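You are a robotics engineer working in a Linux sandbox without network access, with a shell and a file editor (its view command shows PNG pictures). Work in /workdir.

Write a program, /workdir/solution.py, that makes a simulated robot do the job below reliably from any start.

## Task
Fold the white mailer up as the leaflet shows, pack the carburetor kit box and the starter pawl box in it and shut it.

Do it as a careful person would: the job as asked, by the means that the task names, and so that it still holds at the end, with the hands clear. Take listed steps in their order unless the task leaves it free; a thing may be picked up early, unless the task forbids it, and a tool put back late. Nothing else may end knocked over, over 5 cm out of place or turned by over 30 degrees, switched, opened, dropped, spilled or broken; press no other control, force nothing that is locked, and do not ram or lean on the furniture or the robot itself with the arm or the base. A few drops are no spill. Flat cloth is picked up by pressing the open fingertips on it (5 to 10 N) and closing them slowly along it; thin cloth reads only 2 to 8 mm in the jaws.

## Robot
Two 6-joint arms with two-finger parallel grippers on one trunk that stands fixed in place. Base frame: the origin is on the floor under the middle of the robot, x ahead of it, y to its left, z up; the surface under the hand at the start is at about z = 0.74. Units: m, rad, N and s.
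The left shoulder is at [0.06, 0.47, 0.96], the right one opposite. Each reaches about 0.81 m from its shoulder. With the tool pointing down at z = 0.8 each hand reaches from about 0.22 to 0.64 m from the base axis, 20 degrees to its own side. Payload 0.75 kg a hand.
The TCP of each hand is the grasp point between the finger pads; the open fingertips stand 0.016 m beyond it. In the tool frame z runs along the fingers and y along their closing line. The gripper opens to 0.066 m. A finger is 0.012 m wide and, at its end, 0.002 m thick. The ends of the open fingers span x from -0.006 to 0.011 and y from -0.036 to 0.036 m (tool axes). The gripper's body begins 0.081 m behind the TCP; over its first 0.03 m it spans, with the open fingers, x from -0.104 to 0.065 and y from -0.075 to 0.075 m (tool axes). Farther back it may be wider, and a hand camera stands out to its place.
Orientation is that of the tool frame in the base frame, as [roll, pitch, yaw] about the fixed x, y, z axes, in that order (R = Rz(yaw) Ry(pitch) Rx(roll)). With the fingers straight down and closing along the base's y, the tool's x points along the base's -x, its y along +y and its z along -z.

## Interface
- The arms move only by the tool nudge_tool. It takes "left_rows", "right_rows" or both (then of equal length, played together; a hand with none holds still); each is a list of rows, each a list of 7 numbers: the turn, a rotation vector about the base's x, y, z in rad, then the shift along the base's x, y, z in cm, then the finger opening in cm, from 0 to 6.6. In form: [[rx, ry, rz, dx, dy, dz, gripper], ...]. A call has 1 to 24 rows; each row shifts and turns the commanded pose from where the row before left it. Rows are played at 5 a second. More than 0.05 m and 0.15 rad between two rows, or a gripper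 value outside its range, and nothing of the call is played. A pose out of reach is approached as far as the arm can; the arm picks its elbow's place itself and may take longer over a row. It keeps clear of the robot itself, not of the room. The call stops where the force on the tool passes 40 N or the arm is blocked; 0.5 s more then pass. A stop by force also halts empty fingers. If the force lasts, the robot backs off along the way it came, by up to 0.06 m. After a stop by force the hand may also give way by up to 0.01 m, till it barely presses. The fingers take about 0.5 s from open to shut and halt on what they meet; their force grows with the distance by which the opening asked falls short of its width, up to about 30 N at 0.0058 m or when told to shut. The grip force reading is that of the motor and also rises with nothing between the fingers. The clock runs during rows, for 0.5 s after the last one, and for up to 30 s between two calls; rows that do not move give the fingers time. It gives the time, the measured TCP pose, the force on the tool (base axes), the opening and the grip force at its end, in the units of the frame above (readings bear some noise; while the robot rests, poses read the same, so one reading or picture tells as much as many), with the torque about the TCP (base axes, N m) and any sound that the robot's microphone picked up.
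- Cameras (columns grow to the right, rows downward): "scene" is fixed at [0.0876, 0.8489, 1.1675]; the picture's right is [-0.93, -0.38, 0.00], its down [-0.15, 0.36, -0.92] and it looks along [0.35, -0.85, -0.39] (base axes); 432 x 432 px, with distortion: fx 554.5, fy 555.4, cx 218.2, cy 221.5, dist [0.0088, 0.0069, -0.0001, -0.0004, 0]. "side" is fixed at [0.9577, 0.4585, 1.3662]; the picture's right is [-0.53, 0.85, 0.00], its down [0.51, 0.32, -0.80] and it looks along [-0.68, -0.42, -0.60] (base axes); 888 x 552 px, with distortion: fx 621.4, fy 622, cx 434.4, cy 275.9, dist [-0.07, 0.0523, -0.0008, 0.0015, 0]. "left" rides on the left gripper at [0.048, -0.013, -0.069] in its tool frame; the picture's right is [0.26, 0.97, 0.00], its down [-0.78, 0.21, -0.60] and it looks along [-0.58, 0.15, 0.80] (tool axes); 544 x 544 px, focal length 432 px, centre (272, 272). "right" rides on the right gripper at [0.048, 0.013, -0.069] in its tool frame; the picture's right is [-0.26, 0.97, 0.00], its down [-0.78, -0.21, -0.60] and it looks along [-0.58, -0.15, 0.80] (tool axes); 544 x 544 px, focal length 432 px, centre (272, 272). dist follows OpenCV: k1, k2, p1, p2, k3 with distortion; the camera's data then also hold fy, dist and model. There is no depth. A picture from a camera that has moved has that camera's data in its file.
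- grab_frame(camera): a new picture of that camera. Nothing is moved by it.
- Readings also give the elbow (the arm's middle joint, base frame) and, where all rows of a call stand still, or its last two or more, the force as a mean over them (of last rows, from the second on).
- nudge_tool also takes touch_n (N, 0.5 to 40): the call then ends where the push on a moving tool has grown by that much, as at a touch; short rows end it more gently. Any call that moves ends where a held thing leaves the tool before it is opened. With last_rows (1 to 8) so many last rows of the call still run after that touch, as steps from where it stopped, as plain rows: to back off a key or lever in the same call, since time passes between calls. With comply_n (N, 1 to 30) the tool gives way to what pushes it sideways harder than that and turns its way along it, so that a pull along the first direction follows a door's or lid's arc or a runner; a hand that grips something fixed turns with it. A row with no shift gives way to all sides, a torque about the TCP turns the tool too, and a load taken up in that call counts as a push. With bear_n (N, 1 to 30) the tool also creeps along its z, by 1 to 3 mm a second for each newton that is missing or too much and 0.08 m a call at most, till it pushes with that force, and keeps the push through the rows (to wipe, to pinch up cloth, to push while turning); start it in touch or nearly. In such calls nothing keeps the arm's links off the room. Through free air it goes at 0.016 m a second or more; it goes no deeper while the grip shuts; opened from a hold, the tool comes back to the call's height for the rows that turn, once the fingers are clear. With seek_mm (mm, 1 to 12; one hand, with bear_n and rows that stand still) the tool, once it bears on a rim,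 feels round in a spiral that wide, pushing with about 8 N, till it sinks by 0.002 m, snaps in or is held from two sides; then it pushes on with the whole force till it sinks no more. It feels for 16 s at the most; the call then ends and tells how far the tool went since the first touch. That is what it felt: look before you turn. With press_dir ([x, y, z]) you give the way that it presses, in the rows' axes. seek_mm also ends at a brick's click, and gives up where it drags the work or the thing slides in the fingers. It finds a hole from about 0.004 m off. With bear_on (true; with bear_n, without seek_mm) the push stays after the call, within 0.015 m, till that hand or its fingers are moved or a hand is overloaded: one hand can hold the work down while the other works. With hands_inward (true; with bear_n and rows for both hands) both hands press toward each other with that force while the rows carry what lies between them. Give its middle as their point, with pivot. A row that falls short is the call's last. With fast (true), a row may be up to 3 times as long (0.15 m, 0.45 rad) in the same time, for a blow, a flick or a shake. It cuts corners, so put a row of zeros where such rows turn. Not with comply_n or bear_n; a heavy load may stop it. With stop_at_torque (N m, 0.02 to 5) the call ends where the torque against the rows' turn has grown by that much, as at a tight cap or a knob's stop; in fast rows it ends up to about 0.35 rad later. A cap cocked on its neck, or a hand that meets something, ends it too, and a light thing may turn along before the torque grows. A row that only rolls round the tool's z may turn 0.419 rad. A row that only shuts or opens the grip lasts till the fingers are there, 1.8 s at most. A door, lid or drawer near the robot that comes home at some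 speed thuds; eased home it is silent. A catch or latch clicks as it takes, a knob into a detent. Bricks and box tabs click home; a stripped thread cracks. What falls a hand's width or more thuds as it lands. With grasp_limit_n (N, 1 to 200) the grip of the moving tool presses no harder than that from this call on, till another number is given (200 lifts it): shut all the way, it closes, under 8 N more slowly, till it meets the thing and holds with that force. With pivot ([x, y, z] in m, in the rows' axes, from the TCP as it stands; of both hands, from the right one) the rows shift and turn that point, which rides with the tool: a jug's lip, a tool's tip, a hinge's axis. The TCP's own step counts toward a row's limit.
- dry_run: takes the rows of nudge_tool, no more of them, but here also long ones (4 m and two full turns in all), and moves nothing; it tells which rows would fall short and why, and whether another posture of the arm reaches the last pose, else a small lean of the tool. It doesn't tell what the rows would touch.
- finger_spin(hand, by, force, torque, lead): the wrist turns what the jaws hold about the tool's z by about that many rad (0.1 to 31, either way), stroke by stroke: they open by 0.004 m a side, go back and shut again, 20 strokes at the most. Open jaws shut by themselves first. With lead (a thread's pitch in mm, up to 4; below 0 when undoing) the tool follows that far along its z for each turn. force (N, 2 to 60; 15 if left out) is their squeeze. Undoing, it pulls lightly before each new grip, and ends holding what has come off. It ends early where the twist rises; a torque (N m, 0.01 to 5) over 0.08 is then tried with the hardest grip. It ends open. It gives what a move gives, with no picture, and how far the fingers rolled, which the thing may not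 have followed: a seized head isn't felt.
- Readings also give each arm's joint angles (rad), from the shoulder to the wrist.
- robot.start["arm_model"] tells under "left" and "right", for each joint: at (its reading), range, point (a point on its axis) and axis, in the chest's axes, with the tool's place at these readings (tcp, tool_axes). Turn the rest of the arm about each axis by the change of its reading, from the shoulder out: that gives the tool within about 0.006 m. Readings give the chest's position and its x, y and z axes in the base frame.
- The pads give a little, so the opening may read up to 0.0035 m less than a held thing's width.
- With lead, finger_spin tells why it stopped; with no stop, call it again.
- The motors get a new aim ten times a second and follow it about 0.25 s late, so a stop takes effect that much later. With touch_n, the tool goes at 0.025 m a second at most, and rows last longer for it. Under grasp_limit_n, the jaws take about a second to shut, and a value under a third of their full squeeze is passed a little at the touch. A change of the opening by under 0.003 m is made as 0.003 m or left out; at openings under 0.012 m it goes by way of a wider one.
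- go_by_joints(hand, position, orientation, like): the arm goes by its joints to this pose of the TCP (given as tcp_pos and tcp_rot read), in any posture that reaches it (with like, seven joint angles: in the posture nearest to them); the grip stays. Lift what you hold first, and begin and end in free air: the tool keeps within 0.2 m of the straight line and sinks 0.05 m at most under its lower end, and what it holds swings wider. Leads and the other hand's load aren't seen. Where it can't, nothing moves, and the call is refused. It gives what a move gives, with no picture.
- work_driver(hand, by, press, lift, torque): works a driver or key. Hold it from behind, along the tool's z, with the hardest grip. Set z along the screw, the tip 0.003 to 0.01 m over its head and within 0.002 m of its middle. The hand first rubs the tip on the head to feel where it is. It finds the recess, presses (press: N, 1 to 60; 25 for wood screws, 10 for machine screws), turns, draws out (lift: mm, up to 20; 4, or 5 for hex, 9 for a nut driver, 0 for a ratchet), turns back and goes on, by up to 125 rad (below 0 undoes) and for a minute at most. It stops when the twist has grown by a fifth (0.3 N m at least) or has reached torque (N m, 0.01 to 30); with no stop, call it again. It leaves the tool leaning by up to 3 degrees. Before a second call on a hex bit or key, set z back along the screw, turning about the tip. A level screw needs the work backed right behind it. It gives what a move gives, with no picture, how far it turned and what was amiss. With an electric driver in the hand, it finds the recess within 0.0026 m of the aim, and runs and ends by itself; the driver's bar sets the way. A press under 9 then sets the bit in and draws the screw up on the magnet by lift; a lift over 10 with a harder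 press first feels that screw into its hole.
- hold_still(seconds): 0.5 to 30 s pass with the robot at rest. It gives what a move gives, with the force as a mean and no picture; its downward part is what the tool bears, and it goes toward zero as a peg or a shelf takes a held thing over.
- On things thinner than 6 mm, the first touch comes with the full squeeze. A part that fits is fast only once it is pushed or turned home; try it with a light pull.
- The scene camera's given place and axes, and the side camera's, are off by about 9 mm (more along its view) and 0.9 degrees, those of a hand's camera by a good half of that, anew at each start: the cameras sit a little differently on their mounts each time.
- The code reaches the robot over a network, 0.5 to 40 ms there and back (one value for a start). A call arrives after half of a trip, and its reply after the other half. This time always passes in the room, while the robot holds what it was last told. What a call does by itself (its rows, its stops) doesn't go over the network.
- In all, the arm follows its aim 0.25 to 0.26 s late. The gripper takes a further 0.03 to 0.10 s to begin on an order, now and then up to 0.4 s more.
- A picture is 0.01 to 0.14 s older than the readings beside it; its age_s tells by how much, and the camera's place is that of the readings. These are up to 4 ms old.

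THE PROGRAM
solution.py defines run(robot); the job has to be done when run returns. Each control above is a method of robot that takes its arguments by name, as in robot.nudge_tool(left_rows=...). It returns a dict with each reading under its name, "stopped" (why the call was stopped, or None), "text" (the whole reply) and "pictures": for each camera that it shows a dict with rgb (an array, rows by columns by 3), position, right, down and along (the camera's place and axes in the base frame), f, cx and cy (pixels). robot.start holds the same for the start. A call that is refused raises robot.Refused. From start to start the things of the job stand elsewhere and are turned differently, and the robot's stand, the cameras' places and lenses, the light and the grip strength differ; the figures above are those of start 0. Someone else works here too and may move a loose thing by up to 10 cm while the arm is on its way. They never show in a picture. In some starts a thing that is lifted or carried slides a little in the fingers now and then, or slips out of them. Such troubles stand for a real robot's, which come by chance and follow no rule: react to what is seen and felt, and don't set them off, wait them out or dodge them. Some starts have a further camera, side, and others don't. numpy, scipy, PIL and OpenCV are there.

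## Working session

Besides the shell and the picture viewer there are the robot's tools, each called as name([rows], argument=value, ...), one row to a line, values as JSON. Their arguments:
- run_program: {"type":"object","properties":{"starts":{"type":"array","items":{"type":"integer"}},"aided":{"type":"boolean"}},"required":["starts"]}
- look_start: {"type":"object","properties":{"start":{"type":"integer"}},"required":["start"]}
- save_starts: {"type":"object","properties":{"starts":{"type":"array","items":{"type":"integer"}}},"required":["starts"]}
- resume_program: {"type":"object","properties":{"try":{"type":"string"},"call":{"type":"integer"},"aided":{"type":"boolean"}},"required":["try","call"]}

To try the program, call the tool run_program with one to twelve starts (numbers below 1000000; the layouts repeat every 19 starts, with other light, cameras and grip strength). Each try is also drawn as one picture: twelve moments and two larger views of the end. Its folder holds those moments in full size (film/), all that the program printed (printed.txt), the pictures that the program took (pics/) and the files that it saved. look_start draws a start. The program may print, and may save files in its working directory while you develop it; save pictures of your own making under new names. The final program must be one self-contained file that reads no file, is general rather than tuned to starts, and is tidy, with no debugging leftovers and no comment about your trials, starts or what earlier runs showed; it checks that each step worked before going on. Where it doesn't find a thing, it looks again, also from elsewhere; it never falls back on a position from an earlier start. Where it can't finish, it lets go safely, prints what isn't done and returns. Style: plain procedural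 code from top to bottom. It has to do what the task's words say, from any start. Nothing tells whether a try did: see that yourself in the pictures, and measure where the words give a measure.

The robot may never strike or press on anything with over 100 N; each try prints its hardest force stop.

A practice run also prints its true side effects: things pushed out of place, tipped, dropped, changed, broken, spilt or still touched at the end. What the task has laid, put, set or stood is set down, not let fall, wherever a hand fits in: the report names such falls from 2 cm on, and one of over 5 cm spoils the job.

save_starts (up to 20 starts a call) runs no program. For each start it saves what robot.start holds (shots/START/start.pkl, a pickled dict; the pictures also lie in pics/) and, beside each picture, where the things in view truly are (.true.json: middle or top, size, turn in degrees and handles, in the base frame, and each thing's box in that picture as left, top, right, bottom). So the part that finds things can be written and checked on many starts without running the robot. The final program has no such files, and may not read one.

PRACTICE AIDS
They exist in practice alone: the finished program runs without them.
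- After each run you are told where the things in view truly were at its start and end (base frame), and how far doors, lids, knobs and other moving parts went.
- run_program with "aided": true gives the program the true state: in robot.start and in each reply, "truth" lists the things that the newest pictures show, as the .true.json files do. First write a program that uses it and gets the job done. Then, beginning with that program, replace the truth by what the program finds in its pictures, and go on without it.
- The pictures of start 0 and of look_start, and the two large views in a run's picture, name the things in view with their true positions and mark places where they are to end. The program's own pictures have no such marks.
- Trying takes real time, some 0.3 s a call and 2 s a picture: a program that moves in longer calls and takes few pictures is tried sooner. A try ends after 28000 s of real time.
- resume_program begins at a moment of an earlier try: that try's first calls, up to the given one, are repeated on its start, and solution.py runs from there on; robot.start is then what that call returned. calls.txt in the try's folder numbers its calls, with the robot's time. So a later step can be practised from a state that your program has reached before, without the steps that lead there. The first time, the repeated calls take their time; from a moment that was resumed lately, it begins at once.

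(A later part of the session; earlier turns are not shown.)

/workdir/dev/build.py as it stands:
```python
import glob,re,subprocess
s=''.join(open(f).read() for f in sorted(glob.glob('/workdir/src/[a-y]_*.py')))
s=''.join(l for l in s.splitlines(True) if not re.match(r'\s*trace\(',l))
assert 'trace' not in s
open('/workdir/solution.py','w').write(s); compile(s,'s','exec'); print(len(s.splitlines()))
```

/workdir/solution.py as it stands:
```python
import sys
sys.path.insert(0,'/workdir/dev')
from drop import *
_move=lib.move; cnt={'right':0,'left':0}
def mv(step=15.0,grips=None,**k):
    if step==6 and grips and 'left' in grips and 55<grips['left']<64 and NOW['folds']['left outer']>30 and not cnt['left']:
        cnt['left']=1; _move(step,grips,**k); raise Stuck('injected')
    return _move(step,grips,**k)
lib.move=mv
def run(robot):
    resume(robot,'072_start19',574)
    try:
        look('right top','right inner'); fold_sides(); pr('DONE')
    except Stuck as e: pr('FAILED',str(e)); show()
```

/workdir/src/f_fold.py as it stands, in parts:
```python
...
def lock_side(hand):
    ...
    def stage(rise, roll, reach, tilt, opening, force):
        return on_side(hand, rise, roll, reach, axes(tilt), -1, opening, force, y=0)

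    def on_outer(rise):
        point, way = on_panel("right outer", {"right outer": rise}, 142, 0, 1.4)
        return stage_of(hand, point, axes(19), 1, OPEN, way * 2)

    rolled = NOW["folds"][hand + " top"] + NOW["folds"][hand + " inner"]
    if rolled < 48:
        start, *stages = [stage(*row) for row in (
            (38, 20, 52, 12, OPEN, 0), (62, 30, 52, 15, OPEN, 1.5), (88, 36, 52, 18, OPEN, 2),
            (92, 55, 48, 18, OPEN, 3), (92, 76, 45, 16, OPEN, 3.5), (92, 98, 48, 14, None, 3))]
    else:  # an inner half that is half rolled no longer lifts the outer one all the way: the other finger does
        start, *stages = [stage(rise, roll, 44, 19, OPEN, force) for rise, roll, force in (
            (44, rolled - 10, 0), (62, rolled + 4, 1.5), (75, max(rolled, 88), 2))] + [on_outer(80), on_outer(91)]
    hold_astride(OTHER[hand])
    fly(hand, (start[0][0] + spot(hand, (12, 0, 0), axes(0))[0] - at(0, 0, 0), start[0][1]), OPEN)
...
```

resume_program(try="072_start19", call=573, aided=true)

```text
start 19: the program ran to its end; ended at 1379 s after 194 calls; force stops 1, the hardest at 40 N; side effects: none; picture: runs/076_start19/film.png
truly, at the start (base frame, m): white mailer middle [0.302, 0.092, 0.741], turned -75.0 degrees; carburetor kit box middle [0.374, 0.375, 0.749], turned 40.0 degrees; white mailer inside top [0.306, 0.093, 0.743], turned -75.0 degrees; starter pawl box middle [0.335, -0.19, 0.75], turned -77.0 degrees; white mailer left back ear middle [0.356, 0.219, 0.741], turned to 0.0 degrees (shut 90.0, open 0.0); white mailer left inner wall middle [0.25, 0.283, 0.741], turned to -0.0 degrees (shut 90.0, open 0.0); white mailer left wall top middle [0.26, 0.248, 0.741], turned to -0.0 degrees (shut 90.0, open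 0.0); white mailer left lid wing middle [0.439, 0.236, 0.741], turned to 0.0 degrees (shut 90.0, open 0.0); white mailer right front ear middle [0.249, -0.034, 0.741], turned to -0.0 degrees (shut 90.0, open 0.0); white mailer left outer wall middle [0.27, 0.211, 0.741], turned to -0.0 degrees (shut 90.0, open 0.0); white mailer right outer wall middle [0.335, -0.026, 0.741], turned to -0.0 degrees (shut 90.0, open 0.0); white mailer right wall top middle [0.345, -0.063, 0.741], turned to -0.0 degrees (shut 90.0, open 0.0); white mailer right inner wall middle [0.354, -0.098, 0.741], turned to -0.0 degrees (shut 90.0, open 0.0); white mailer front wall middle [0.22, 0.07, 0.741], turned to 0.0 degrees (shut 90.0, open 0.0); white mailer right back ear middle [0.412, 0.011, 0.741], turned to 0.0 degrees (shut 90.0, open 0.0); white mailer back wall middle [0.386, 0.115, 0.741], turned to -0.0 degrees (shut 90.0, open 0.0)
truly, at the end (base frame, m): white mailer middle [0.379, -0.018, 0.741], turned -95.0 degrees; carburetor kit box middle [0.45, 0.375, 0.749], turned -90.0 degrees; white mailer inside top [0.383, -0.019, 0.743], turned -95.0 degrees; starter pawl box middle [0.531, -0.249, 0.75], turned -86.0 degrees; white mailer right lid wing middle [0.422, -0.125, 0.86], turned to 1.2 degrees (shut 90.0, open 0.0); white mailer right wall top middle [0.371, -0.103, 0.81], turned to 94.5 degrees (shut 90.0, open 0.0); white mailer tuck flap middle [0.432, -0.023, 0.941], turned to 0.0 degrees (shut 90.0, open 0.0); white mailer left wall top middle [0.386, 0.067, 0.811], turned to 88.9 degrees (shut 90.0, open 0.0); white mailer left lid wing middle [0.44, 0.079, 0.86], turned to 0.0 degrees (shut 90.0, open 0.0); white mailer right front ear middle [0.343, -0.101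, 0.775], turned to 89.5 degrees (shut 90.0, open 0.0); white mailer left front ear middle [0.358, 0.069, 0.775], turned to 89.5 degrees (shut 90.0, open 0.0); white mailer right outer wall middle [0.371, -0.106, 0.776], turned to 89.6 degrees (shut 90.0, open 0.0); white mailer right inner wall middle [0.371, -0.099, 0.776], turned to 84.9 degrees (shut 90.0, open 0.0); white mailer left outer wall middle [0.387, 0.07, 0.776], turned to 89.6 degrees (shut 90.0, open 0.0); white mailer left inner wall middle [0.386, 0.063, 0.777], turned to 90.6 degrees (shut 90.0, open 0.0); white mailer lid middle [0.431, -0.023, 0.86], turned to -0.1 degrees (shut 90.0, open 0.0)
truly, parts that move: white mailer left back ear turns from 90 (shut) to 0 (open) degrees: 0 at the start, 0 to 122.3 on the way, 89.5 at the end; white mailer left inner wall turns from 90 (shut) to 0 (open) degrees: -0 at the start, -0 to 110.7 on the way, 90.6 at the end; white mailer left wall top turns from 90 (shut) to 0 (open) degrees: -0 at the start, -0 to 106.2 on the way, 88.9 at the end; white mailer left lid wing turns from 90 (shut) to 0 (open) degrees: 0 at the start, 0 to 0 on the way, 0 at the end; white mailer right front ear turns from 90 (shut) to 0 (open) degrees: -0 at the start, -0 to 99.2 on the way, 89.5 at the end; white mailer left outer wall turns from 90 (shut) to 0 (open) degrees: -0 at the start, -0 to 90.7 on the way, 89.6 at the end; white mailer right outer wall turns from 90 (shut) to 0 (open) degrees: -0 at the start, -0 to 90.7 on the way, 89.6 at the end; white mailer right wall top turns from 90 (shut) to 0 (open) degrees: -0 at the start, -0 to 94.7 on the way, 94.5 at the end
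While trying to fold the left outer: injected.
While trying to fold the left outer: the left hand was held up.
```

```bash
cd /workdir; cut -c1-200 runs/076_start19/log.txt | head -90
```

```text
  ('fit', 0.025, np.float64(0.63)) RI=32 RT=55 LFE=87 RFE=89 RO=51 LBE=99 |d -6 -2 1 -1 t0
  ('STEP', 'set the mailer straight') RI=32 RT=55 LFE=87 RFE=89 RO=51 LBE=99 |d -1 -0 1 0 t0
  2.1 r:(32,-56,46.6) e(0,-1,-1) F[8,-5,1] front=86 RFE=89 RI=32 RO=51 RBE=88 RT=55 back=84 LFE=87 LBE=99 |d 0 -1 2 0 t0
  slid r:(33,-55,49.2) e(1,-1,1) F[-5,3,-4] front=84 RFE=89 RI=32 RO=51 RBE=88 RT=55 back=84 LFE=87 LBE=99 |d 1 -0 3 1 t2
  ('fit', 0.025, np.float64(0.63)) RI=32 RT=55 LFE=87 RFE=89 RO=51 RBE=88 front=84 |d 1 -1 1 -0 t0
LOOK 593 [359, -1, -90] moved [-1, -1, 0] front=84 back=85 LFE=87 LBE=98 RFE=92 RBE=88 RO=50 RT=71 RI=16 ERR RI-16 RT+16[0, 0, 0]
  ('STEP', 'set the front wall upright') RI=32 RT=55 LFE=87 RFE=89 RO=51 RBE=88 front=84 |d -0 -0 1 -0 t0
  44 l:(-69,-50,27.5) e(11,-4,2) F[-3,-2,0] LFE=134 front=84 back=84 RFE=89 RBE=88 LBE=99 RO=36 RI=41 RT=71 |d -0 2 1 1 t0
  33 l:(-65,-45,28.3) e(11,-4,6) F[-3,-4,2] LFE=136 front=82 back=84 RFE=89 LBE=99 RBE=88 RO=36 RI=41 RT=71 |d -0 2 1 1 t0
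  20 l:(-56,-48,25.3) e(11,-4,6) F[-4,-3,3] LFE=159 front=84 back=84 RFE=89 RBE=88 LBE=99 RO=36 RI=41 RT=71 |d -0 2 1 2 t0
  pinch l:(-51,-50,26.9) e(4,3,3) F[-1,4,-12] LFE=172 front=87 back=84 RFE=89 RBE=88 LBE=99 RO=36 RI=41 RT=71 |d 1 1 1 2 t0
  26 l:(-51,-46,31.0) e(12,-7,7) F[-3,-3,3] LFE=151 front=84 back=84 RFE=89 RBE=88 LBE=99 RO=36 RI=41 RT=71 |d 1 1 1 2 t0
  40 l:(-82,-36,28.0) e(11,-4,6) F[3,3,-4] LFE=104 front=84 back=84 LBE=99 RFE=89 RBE=88 RO=36 RI=41 |d 1 1 1 2 t0
  54 l:(-84,-44,28.1) e(10,-4,6) F[2,4,-5] LFE=103 front=84 back=84 RFE=89 LBE=99 RBE=88 RO=36 RI=41 |d 1 1 1 2 t0
  out l:(-130,-37,67.3) e(6,-0,3) F[2,3,-5] LFE=103 front=84 RFE=89 LBE=99 RI=32 back=84 RBE=88 |d 3 1 1 2 t0
  ('fit', 0.025, np.float64(0.64)) RI=32 RT=55 RFE=89 RO=43 LFE=103 RBE=88 front=84 LBE=99 |d 3 1 1 2 t0
LOOK 618 [359, -4, -89] moved [0, -3, 1] front=84 back=85 LFE=102 LBE=98 RFE=91 RBE=88 RO=43 RT=68 RI=19 ERR RI-14 RT+14[1, 0, 1]
  ('STEP', 'fold the right outer') RI=32 RT=55 RFE=89 LFE=103 RO=43 RBE=88 front=84 LBE=99 |d -0 1 1 1 t0
  66 r:(111,2,78.3) e(0,1,-0) F[6,-4,2] RT=61 RI=34 LFE=103 LBE=99 RO=61 RFE=89 RBE=88 front=84 back=84 |d 2 3 1 1 t0
  66 r:(93,2,76.2) e(0,0,-1) F[6,-3,1] RI=35 RT=63 LFE=103 LBE=99 RO=67 RFE=89 RBE=88 front=84 back=84 |d 2 3 1 1 t0
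  66 r:(65,-3,67.5) e(2,1,-1) F[7,-2,2] RI=34 RT=59 LFE=103 LBE=99 RFE=89 RO=86 RBE=89 front=84 back=84 |d 2 3 1 1 t0
  66 r:(59,-3,64.6) e(4,2,-1) F[10,-3,2] RI=33 RT=58 LFE=103 LBE=99 RO=91 RFE=94 RBE=94 front=84 back=84 |d 2 3 1 1 t0
  61 r:(67,0,41.4) e(-4,-2,4) F[5,-3,4] RI=60 RT=62 RO=88 RFE=99 LFE=103 LBE=99 RBE=99 front=84 back=84 |d 2 3 1 1 t0
  43 r:(72,2,23.4) e(-2,-1,1) F[5,-3,3] RI=54 RO=89 RFE=89 LFE=103 RT=91 LBE=99 RBE=89 front=84 back=84 |d 2 3 1 1 t0
   TIGHT right ['mv:8'] 3
   TIGHT right ['mv:8'] 7
  ('pinch', 8.5) r:(86,2,14.1) e(4,2,-2) F[-6,4,-6] RO=90 RI=110 RFE=90 LFE=103 RBE=90 LBE=99 RT=70 front=84 back=84 |d 2 3 1 1 t0
  (10, 8.7) r:(87,2,13.8) e(-7,5,10) F[-1,0,10] RO=90 RI=106 RFE=90 LFE=103 RBE=90 LBE=99 RT=74 front=84 back=84 |d 2 3 1 1 t0
  (6, 9.0) r:(87,2,12.5) e(-6,5,9) F[-2,2,8] RO=90 RI=100 RFE=89 LFE=103 LBE=99 RBE=89 RT=80 front=84 back=84 |d 2 3 1 1 t0
SOUND ['heard: click']
  (3, 9.2) r:(87,-0,8.5) e(-6,3,5) F[-3,2,5] RO=90 RI=100 RFE=90 LFE=103 LBE=99 RBE=90 RT=80 front=88 back=88 |d 2 3 1 1 t0
  (2, 9.2) r:(87,-0,8.4) e(-6,3,5) F[-4,1,3] RO=90 RI=100 RFE=90 LFE=103 LBE=99 RBE=90 RT=80 front=88 back=88 |d 2 3 1 1 t0
  top r:(82,1,70.1) e(-12,9,19) F[-4,3,14] RT=94 LFE=103 LBE=99 RI=86 RO=90 RFE=89 RBE=89 front=89 back=89 |d 2 3 1 1 t0
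  out r:(83,1,123.3) e(-0,1,2) F[0,0,-4] RT=95 LFE=103 LBE=99 RI=85 RO=90 RFE=89 RBE=89 front=89 |d -0 2 1 1 t0
  ('fit', 0.025, np.float64(0.63)) RT=95 RFE=89 LFE=103 RO=90 RI=85 RBE=89 |d -0 2 1 1 t0
LOOK 656 [360, -4, -89] moved [1, 0, 0] front=89 back=89 LFE=102 LBE=98 RFE=90 RBE=90 RO=90 RT=90 RI=90 ERR [0, 1, 1]
  ('STEP', 'fold the left outer') RT=95 RFE=89 LFE=103 RO=90 RI=85 RBE=89 |d -1 0 1 1 t0
  2.3 r:(46,-52,50.4) e(1,1,-1) F[6,-4,1] RFE=90 front=89 RT=95 RI=85 RO=90 RBE=90 back=89 LFE=103 LBE=99 |d -1 0 2 1 t0
  tipped r:(45,-33,79.4) e(0,-1,-1) F[5,-7,2] l:(-227,-8,29.2) e(4,9,-2) F[-2,-3,5] RFE=90 front=89 RT=95 RI=85 RO=90 RBE=90 back=89 |d -0 2 18 -0 t18
  under l:(-189,-15,31.8) e(6,2,2) F[-3,-3,2] RFE=90 front=89 RT=95 RI=85 RO=90 RBE=90 back=89 LFE=103 |d -0 2 18 -0 t18
  down r:(46,-52,50.0) e(-6,6,11) F[0,1,13] l:(-190,-16,51.4) e(4,1,4) F[1,3,-6] LI=4.2 RFE=90 front=89 RT=95 LT=4.8 RI=85 RO=90 RBE=90 LO=10 back=89 LFE=103 |d 0 0 2 -0 t0
  66 l:(-176,-15,94.4) e(4,2,7) F[0,2,-6] LI=6 RFE=90 front=89 RT=95 RI=85 RO=90 LT=7 RBE=90 LO=26 back=89 |d 0 0 2 -0 t1
  66 l:(-153,-23,126.2) e(3,-4,9) F[-1,1,-5] RFE=90 LI=6 front=89 RT=95 RI=85 RO=90 LT=7 RBE=90 back=89 LO=44 |d 0 0 2 -0 t1
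  66 l:(-111,-22,154.5) e(4,-7,12) F[-2,-2,-1] RFE=90 front=89 LI=6 RT=95 RI=85 RO=90 RBE=90 LT=7 back=89 |d 0 0 2 -0 t1
  66 l:(-66,-28,164.5) e(6,-13,16) F[-4,-3,2] RFE=90 front=89 RT=95 LI=6 RI=85 RO=90 RBE=90 LT=7 back=89 |d 0 0 2 -0 t1
  66 l:(-42,-27,157.9) e(6,-14,18) F[-6,-3,1] RFE=90 front=89 RT=95 LI=13 RI=85 RO=90 RBE=90 LT=17 back=89 |d 0 0 2 -0 t1
  66 l:(-23,-25,143.6) e(8,-15,20) F[-6,-3,3] RFE=90 front=89 LI=14 RT=95 RI=85 RO=90 LT=39 RBE=90 back=89 |d 0 0 2 -0 t0
  66 l:(-16,-25,128.4) e(10,-17,21) F[-3,-3,3] RFE=90 LI=14 front=89 RT=95 RI=85 RO=90 LT=55 RBE=90 LFE=103 |d 0 0 2 -0 t0
  out l:(-199,-21,159.4) e(-5,-4,3) F[3,3,-3] RT=95 RFE=90 front=90 RI=85 RO=90 RBE=90 back=89 LT=25 |d -1 0 1 1 t0
  ('fit', 0.025, np.float64(0.63)) RT=95 RFE=90 LT=25 RO=90 RI=85 LFE=103 RBE=90 |d -1 0 1 1 t0
LOOK 682 [361, -3, -89] moved [1, 1, 0] front=90 back=90 LFE=102 LBE=99 LO=38 LT=32 RFE=90 RBE=90 RO=90 RT=90 RI=90 ERR [-1, -1, 1]
  ('STEP', 'fold the left outer') RT=95 RFE=90 LT=25 RO=90 RI=85 LFE=103 RBE=90 |d 1 -1 1 1 t0
  66 l:(-144,1,117.7) e(7,0,4) F[-5,-3,0] RO=90 RI=85 RFE=90 RBE=90 RT=95 LT=33 front=90 LO=64 back=89 |d -0 -3 1 3 t0
  66 l:(-90,-2,112.1) e(6,-3,5) F[-5,-3,0] RO=90 RI=85 RFE=90 RBE=90 RT=95 LT=35 LO=88 LFE=102 LBE=99 front=90 |d -0 -3 1 3 t0
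  66 l:(-71,-1,94.4) e(7,-5,5) F[-6,-3,2] RO=90 RI=85 LI=8 RFE=90 RBE=90 LT=51 RT=95 LO=91 LFE=102 LBE=99 |d -0 -3 1 3 t0
  66 l:(-66,-1,77.9) e(10,-6,6) F[-6,-3,3] RO=90 RI=85 LI=11 LT=66 RFE=90 RBE=90 RT=95 LO=91 LFE=102 LBE=99 |d -0 -3 1 3 t0
  66 l:(-64,-0,59.8) e(10,-7,5) F[-5,-3,2] RO=90 LT=85 RI=85 LI=11 RFE=90 RBE=90 LO=90 LFE=102 RT=95 LBE=99 front=90 |d -0 -3 1 3 t0
  ('STUCK', 'injected') LI=14 RO=90 RI=85 LT=98 RFE=90 LO=91 RBE=90 LFE=102 LBE=99 RT=95 front=90 back=89 |d -0 -3 1 3 t0
GBJ left None
  ('REFUSED', 'right') LI=9 RO=90 RI=85 LT=96 RFE=90 RBE=90 LO=91 LFE=102 LBE=102 RT=95 front=90 back=89 |d 2 2 7 -0 t3
   TIGHT right ['mv:8'] 6
  ('fit', 0.025, np.float64(0.57)) RT=95 RFE=90 RO=90 RI=85 LT=52 front=90 LFE=102 |d 16 -1 1 -5 t0
LOOK 706 [360, -18, -95] moved [-1, -15, -6] front=90 back=90 LFE=103 LBE=100 LO=57 LT=40 RFE=90 RBE=90 RO=89 RT=90 RI=90 ERR LT-11[1, -1, 0]
  ('STEP', 'fold the left outer') RT=95 RFE=90 RO=90 RI=85 LT=52 front=90 LFE=102 |d 1 1 1 0 t0
  66 l:(-144,5,119.9) e(6,4,6) F[-5,-5,0] RO=90 RI=85 RFE=90 RT=95 LT=52 front=90 back=89 LO=56 LFE=102 |d -5 5 1 -1 t0
  66 l:(-90,2,112.0) e(6,4,6) F[-6,-3,1] RO=90 RI=85 RFE=90 RT=95 LT=53 LFE=102 LO=54 LBE=99 front=90 back=89 |d -5 5 1 -1 t0
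  66 l:(-71,3,96.9) e(6,5,9) F[-5,-3,2] RO=90 RI=85 RFE=90 RT=95 LT=74 LFE=102 LBE=99 LO=60 front=90 |d -5 5 1 -1 t0
  66 l:(-68,4,78.9) e(7,5,10) F[-6,-3,4] RO=90 RI=85 RFE=90 LI=7 RT=95 LFE=102 LT=103 LBE=99 LO=56 front=90 |d -5 5 1 -1 t0
  66 l:(-64,7,77.8) e(8,7,25) F[-17,-14,24] RO=90 RI=85 RFE=90 RT=95 LFE=115 LT=106 LBE=112 LO=57 front=90 |d -4 5 1 -1 t0
STOPPED stopped in row 3 (left hand): the force on the tool passed its limit at 40 N (the readings are from 
  ('STUCK', 'the left hand was held up') RO=90 RI=85 RFE=90 LI=4.4 RT=95 LFE=128 LT=105 LBE=122 LO=59 front=90 |d -3 7 1 -2 t0
GBJ left None
  ('REFUSED', 'right') RO=90 RI=85 RFE=90 LI=4.7 RT=95 LT=96 LFE=104 LBE=100 LO=63 front=90 |d -3 7 1 -2 t0
   TIGHT left ['mv:8'] 3
  ('fit', 0.025, np.float64(0.63)) LT=58 RT=94 LFE=102 LO=50 RFE=90 front=90 RO=90 |d -5 13 1 0 t0
LOOK 730 [374, -13, -94] moved [14, 5, 0] front=90 back=90 LFE=103 LBE=99 LO=50 LT=59 RFE=90 RBE=90 RO=90 RT=90 RI=90 ERR [0, -1, 0]
  ('STEP', 'fold the left outer') LT=58 RT=94 LFE=102 LO=50 RFE=90 front=90 RO=90 |d 1 0 1 -0 t0
  66 l:(-122,3,96.8) e(2,2,3) F[-4,-4,1] RO=90 RI=85 RFE=90 LT=62 RT=94 LO=64 LFE=102 LBE=99 front=90 back=89 |d -1 1 1 -0 t0
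  66 l:(-92,3,78.0) e(3,2,4) F[-5,-4,2] RO=90 RI=85 LT=82 LI=3.7 RFE=90 RT=94 LO=73 LFE=102 LBE=99 front=90 back=89 |d -1 1 1 -0 t0
  66 l:(-62,-2,68.9) e(2,3,3) F[-6,-4,2] RO=90 RI=85 LI=3.9 LT=82 RFE=90 RT=94 LO=88 LFE=102 LBE=99 front=90 |d -1 1 1 -0 t0
  66 l:(-59,-1,65.2) e(-2,5,2) F[-9,-4,3] RO=90 RI=85 LI=4.0 LT=83 RFE=90 RT=94 LO=91 LFE=102 LBE=99 front=90 |d -1 1 1 -0 t0
  61 l:(-65,2,43.3) e(7,-0,6) F[-5,-4,4] RO=90 LI=18 RI=85 LT=97 RFE=90 LO=90 LFE=102 LBE=99 RT=94 front=90 back=89 |d -1 1 1 -0 t0
  43 l:(-71,5,27.4) e(5,2,6) F[-5,-3,3] LI=43 RO=90 LO=90 RI=85 LFE=96 LT=99 RFE=90 LBE=94 RT=94 front=90 back=89 |d 0 1 1 -0 t0
   TIGHT left ['mv:8'] 7
  ('pinch', 8.5) l:(-83,6,17.6) e(-1,6,2) F[8,6,-6] LO=90 LI=111 RO=90 RI=85 LFE=90 RFE=90 LBE=90 LT=69 RT=94 front=90 back=89 |d 2 1 1 -0 t0
  (10, 8.7) l:(-83,6,17.1) e(7,6,12) F[-4,-4,9] LO=90 LI=107 RO=90 RI=85 LFE=90 RFE=90 LBE=90 LT=73 RT=94 front=90 back=89 |d 2 1 1 -0 t0
SOUND ['heard: click']
  (6, 9.0) l:(-83,6,15.9) e(7,6,10) F[-4,-4,9] LO=90 LI=100 RO=90 RI=85 LFE=90 RFE=90 LBE=90 LT=80 RT=94 front=90 back=89 |d 2 1 1 -0 t0
  (3, 9.2) l:(-84,6,13.5) e(6,5,8) F[-2,-2,5] LO=90 LI=100 RO=90 RI=85 LFE=90 RFE=90 LBE=90 LT=80 RT=94 front=90 back=89 |d 2 1 1 -0 t0
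  (2, 9.2) l:(-84,6,13.4) e(6,5,8) F[-1,0,4] LO=90 LI=100 RO=90 RI=85 LFE=90 RFE=90 LBE=90 LT=80 RT=94 front=90 back=89 |d 2 1 1 -0 t0
```

```bash
cd /workdir; sed -i 's/    if rolled < 48:/    if rolled < 45:/' src/f_fold.py; python dev/build.py; python dev/lint.py; awk 'length>120' solution.py | wc -l; cp -r src bak/src_077; cp solution.py bak/solution_077.py
```

```text
2098
unused top ['run']
shadows find_box {'on_side'}
undefined until {'doubt', 'tries'}
undefined fold {'doubt'}
nodoc run
0
```

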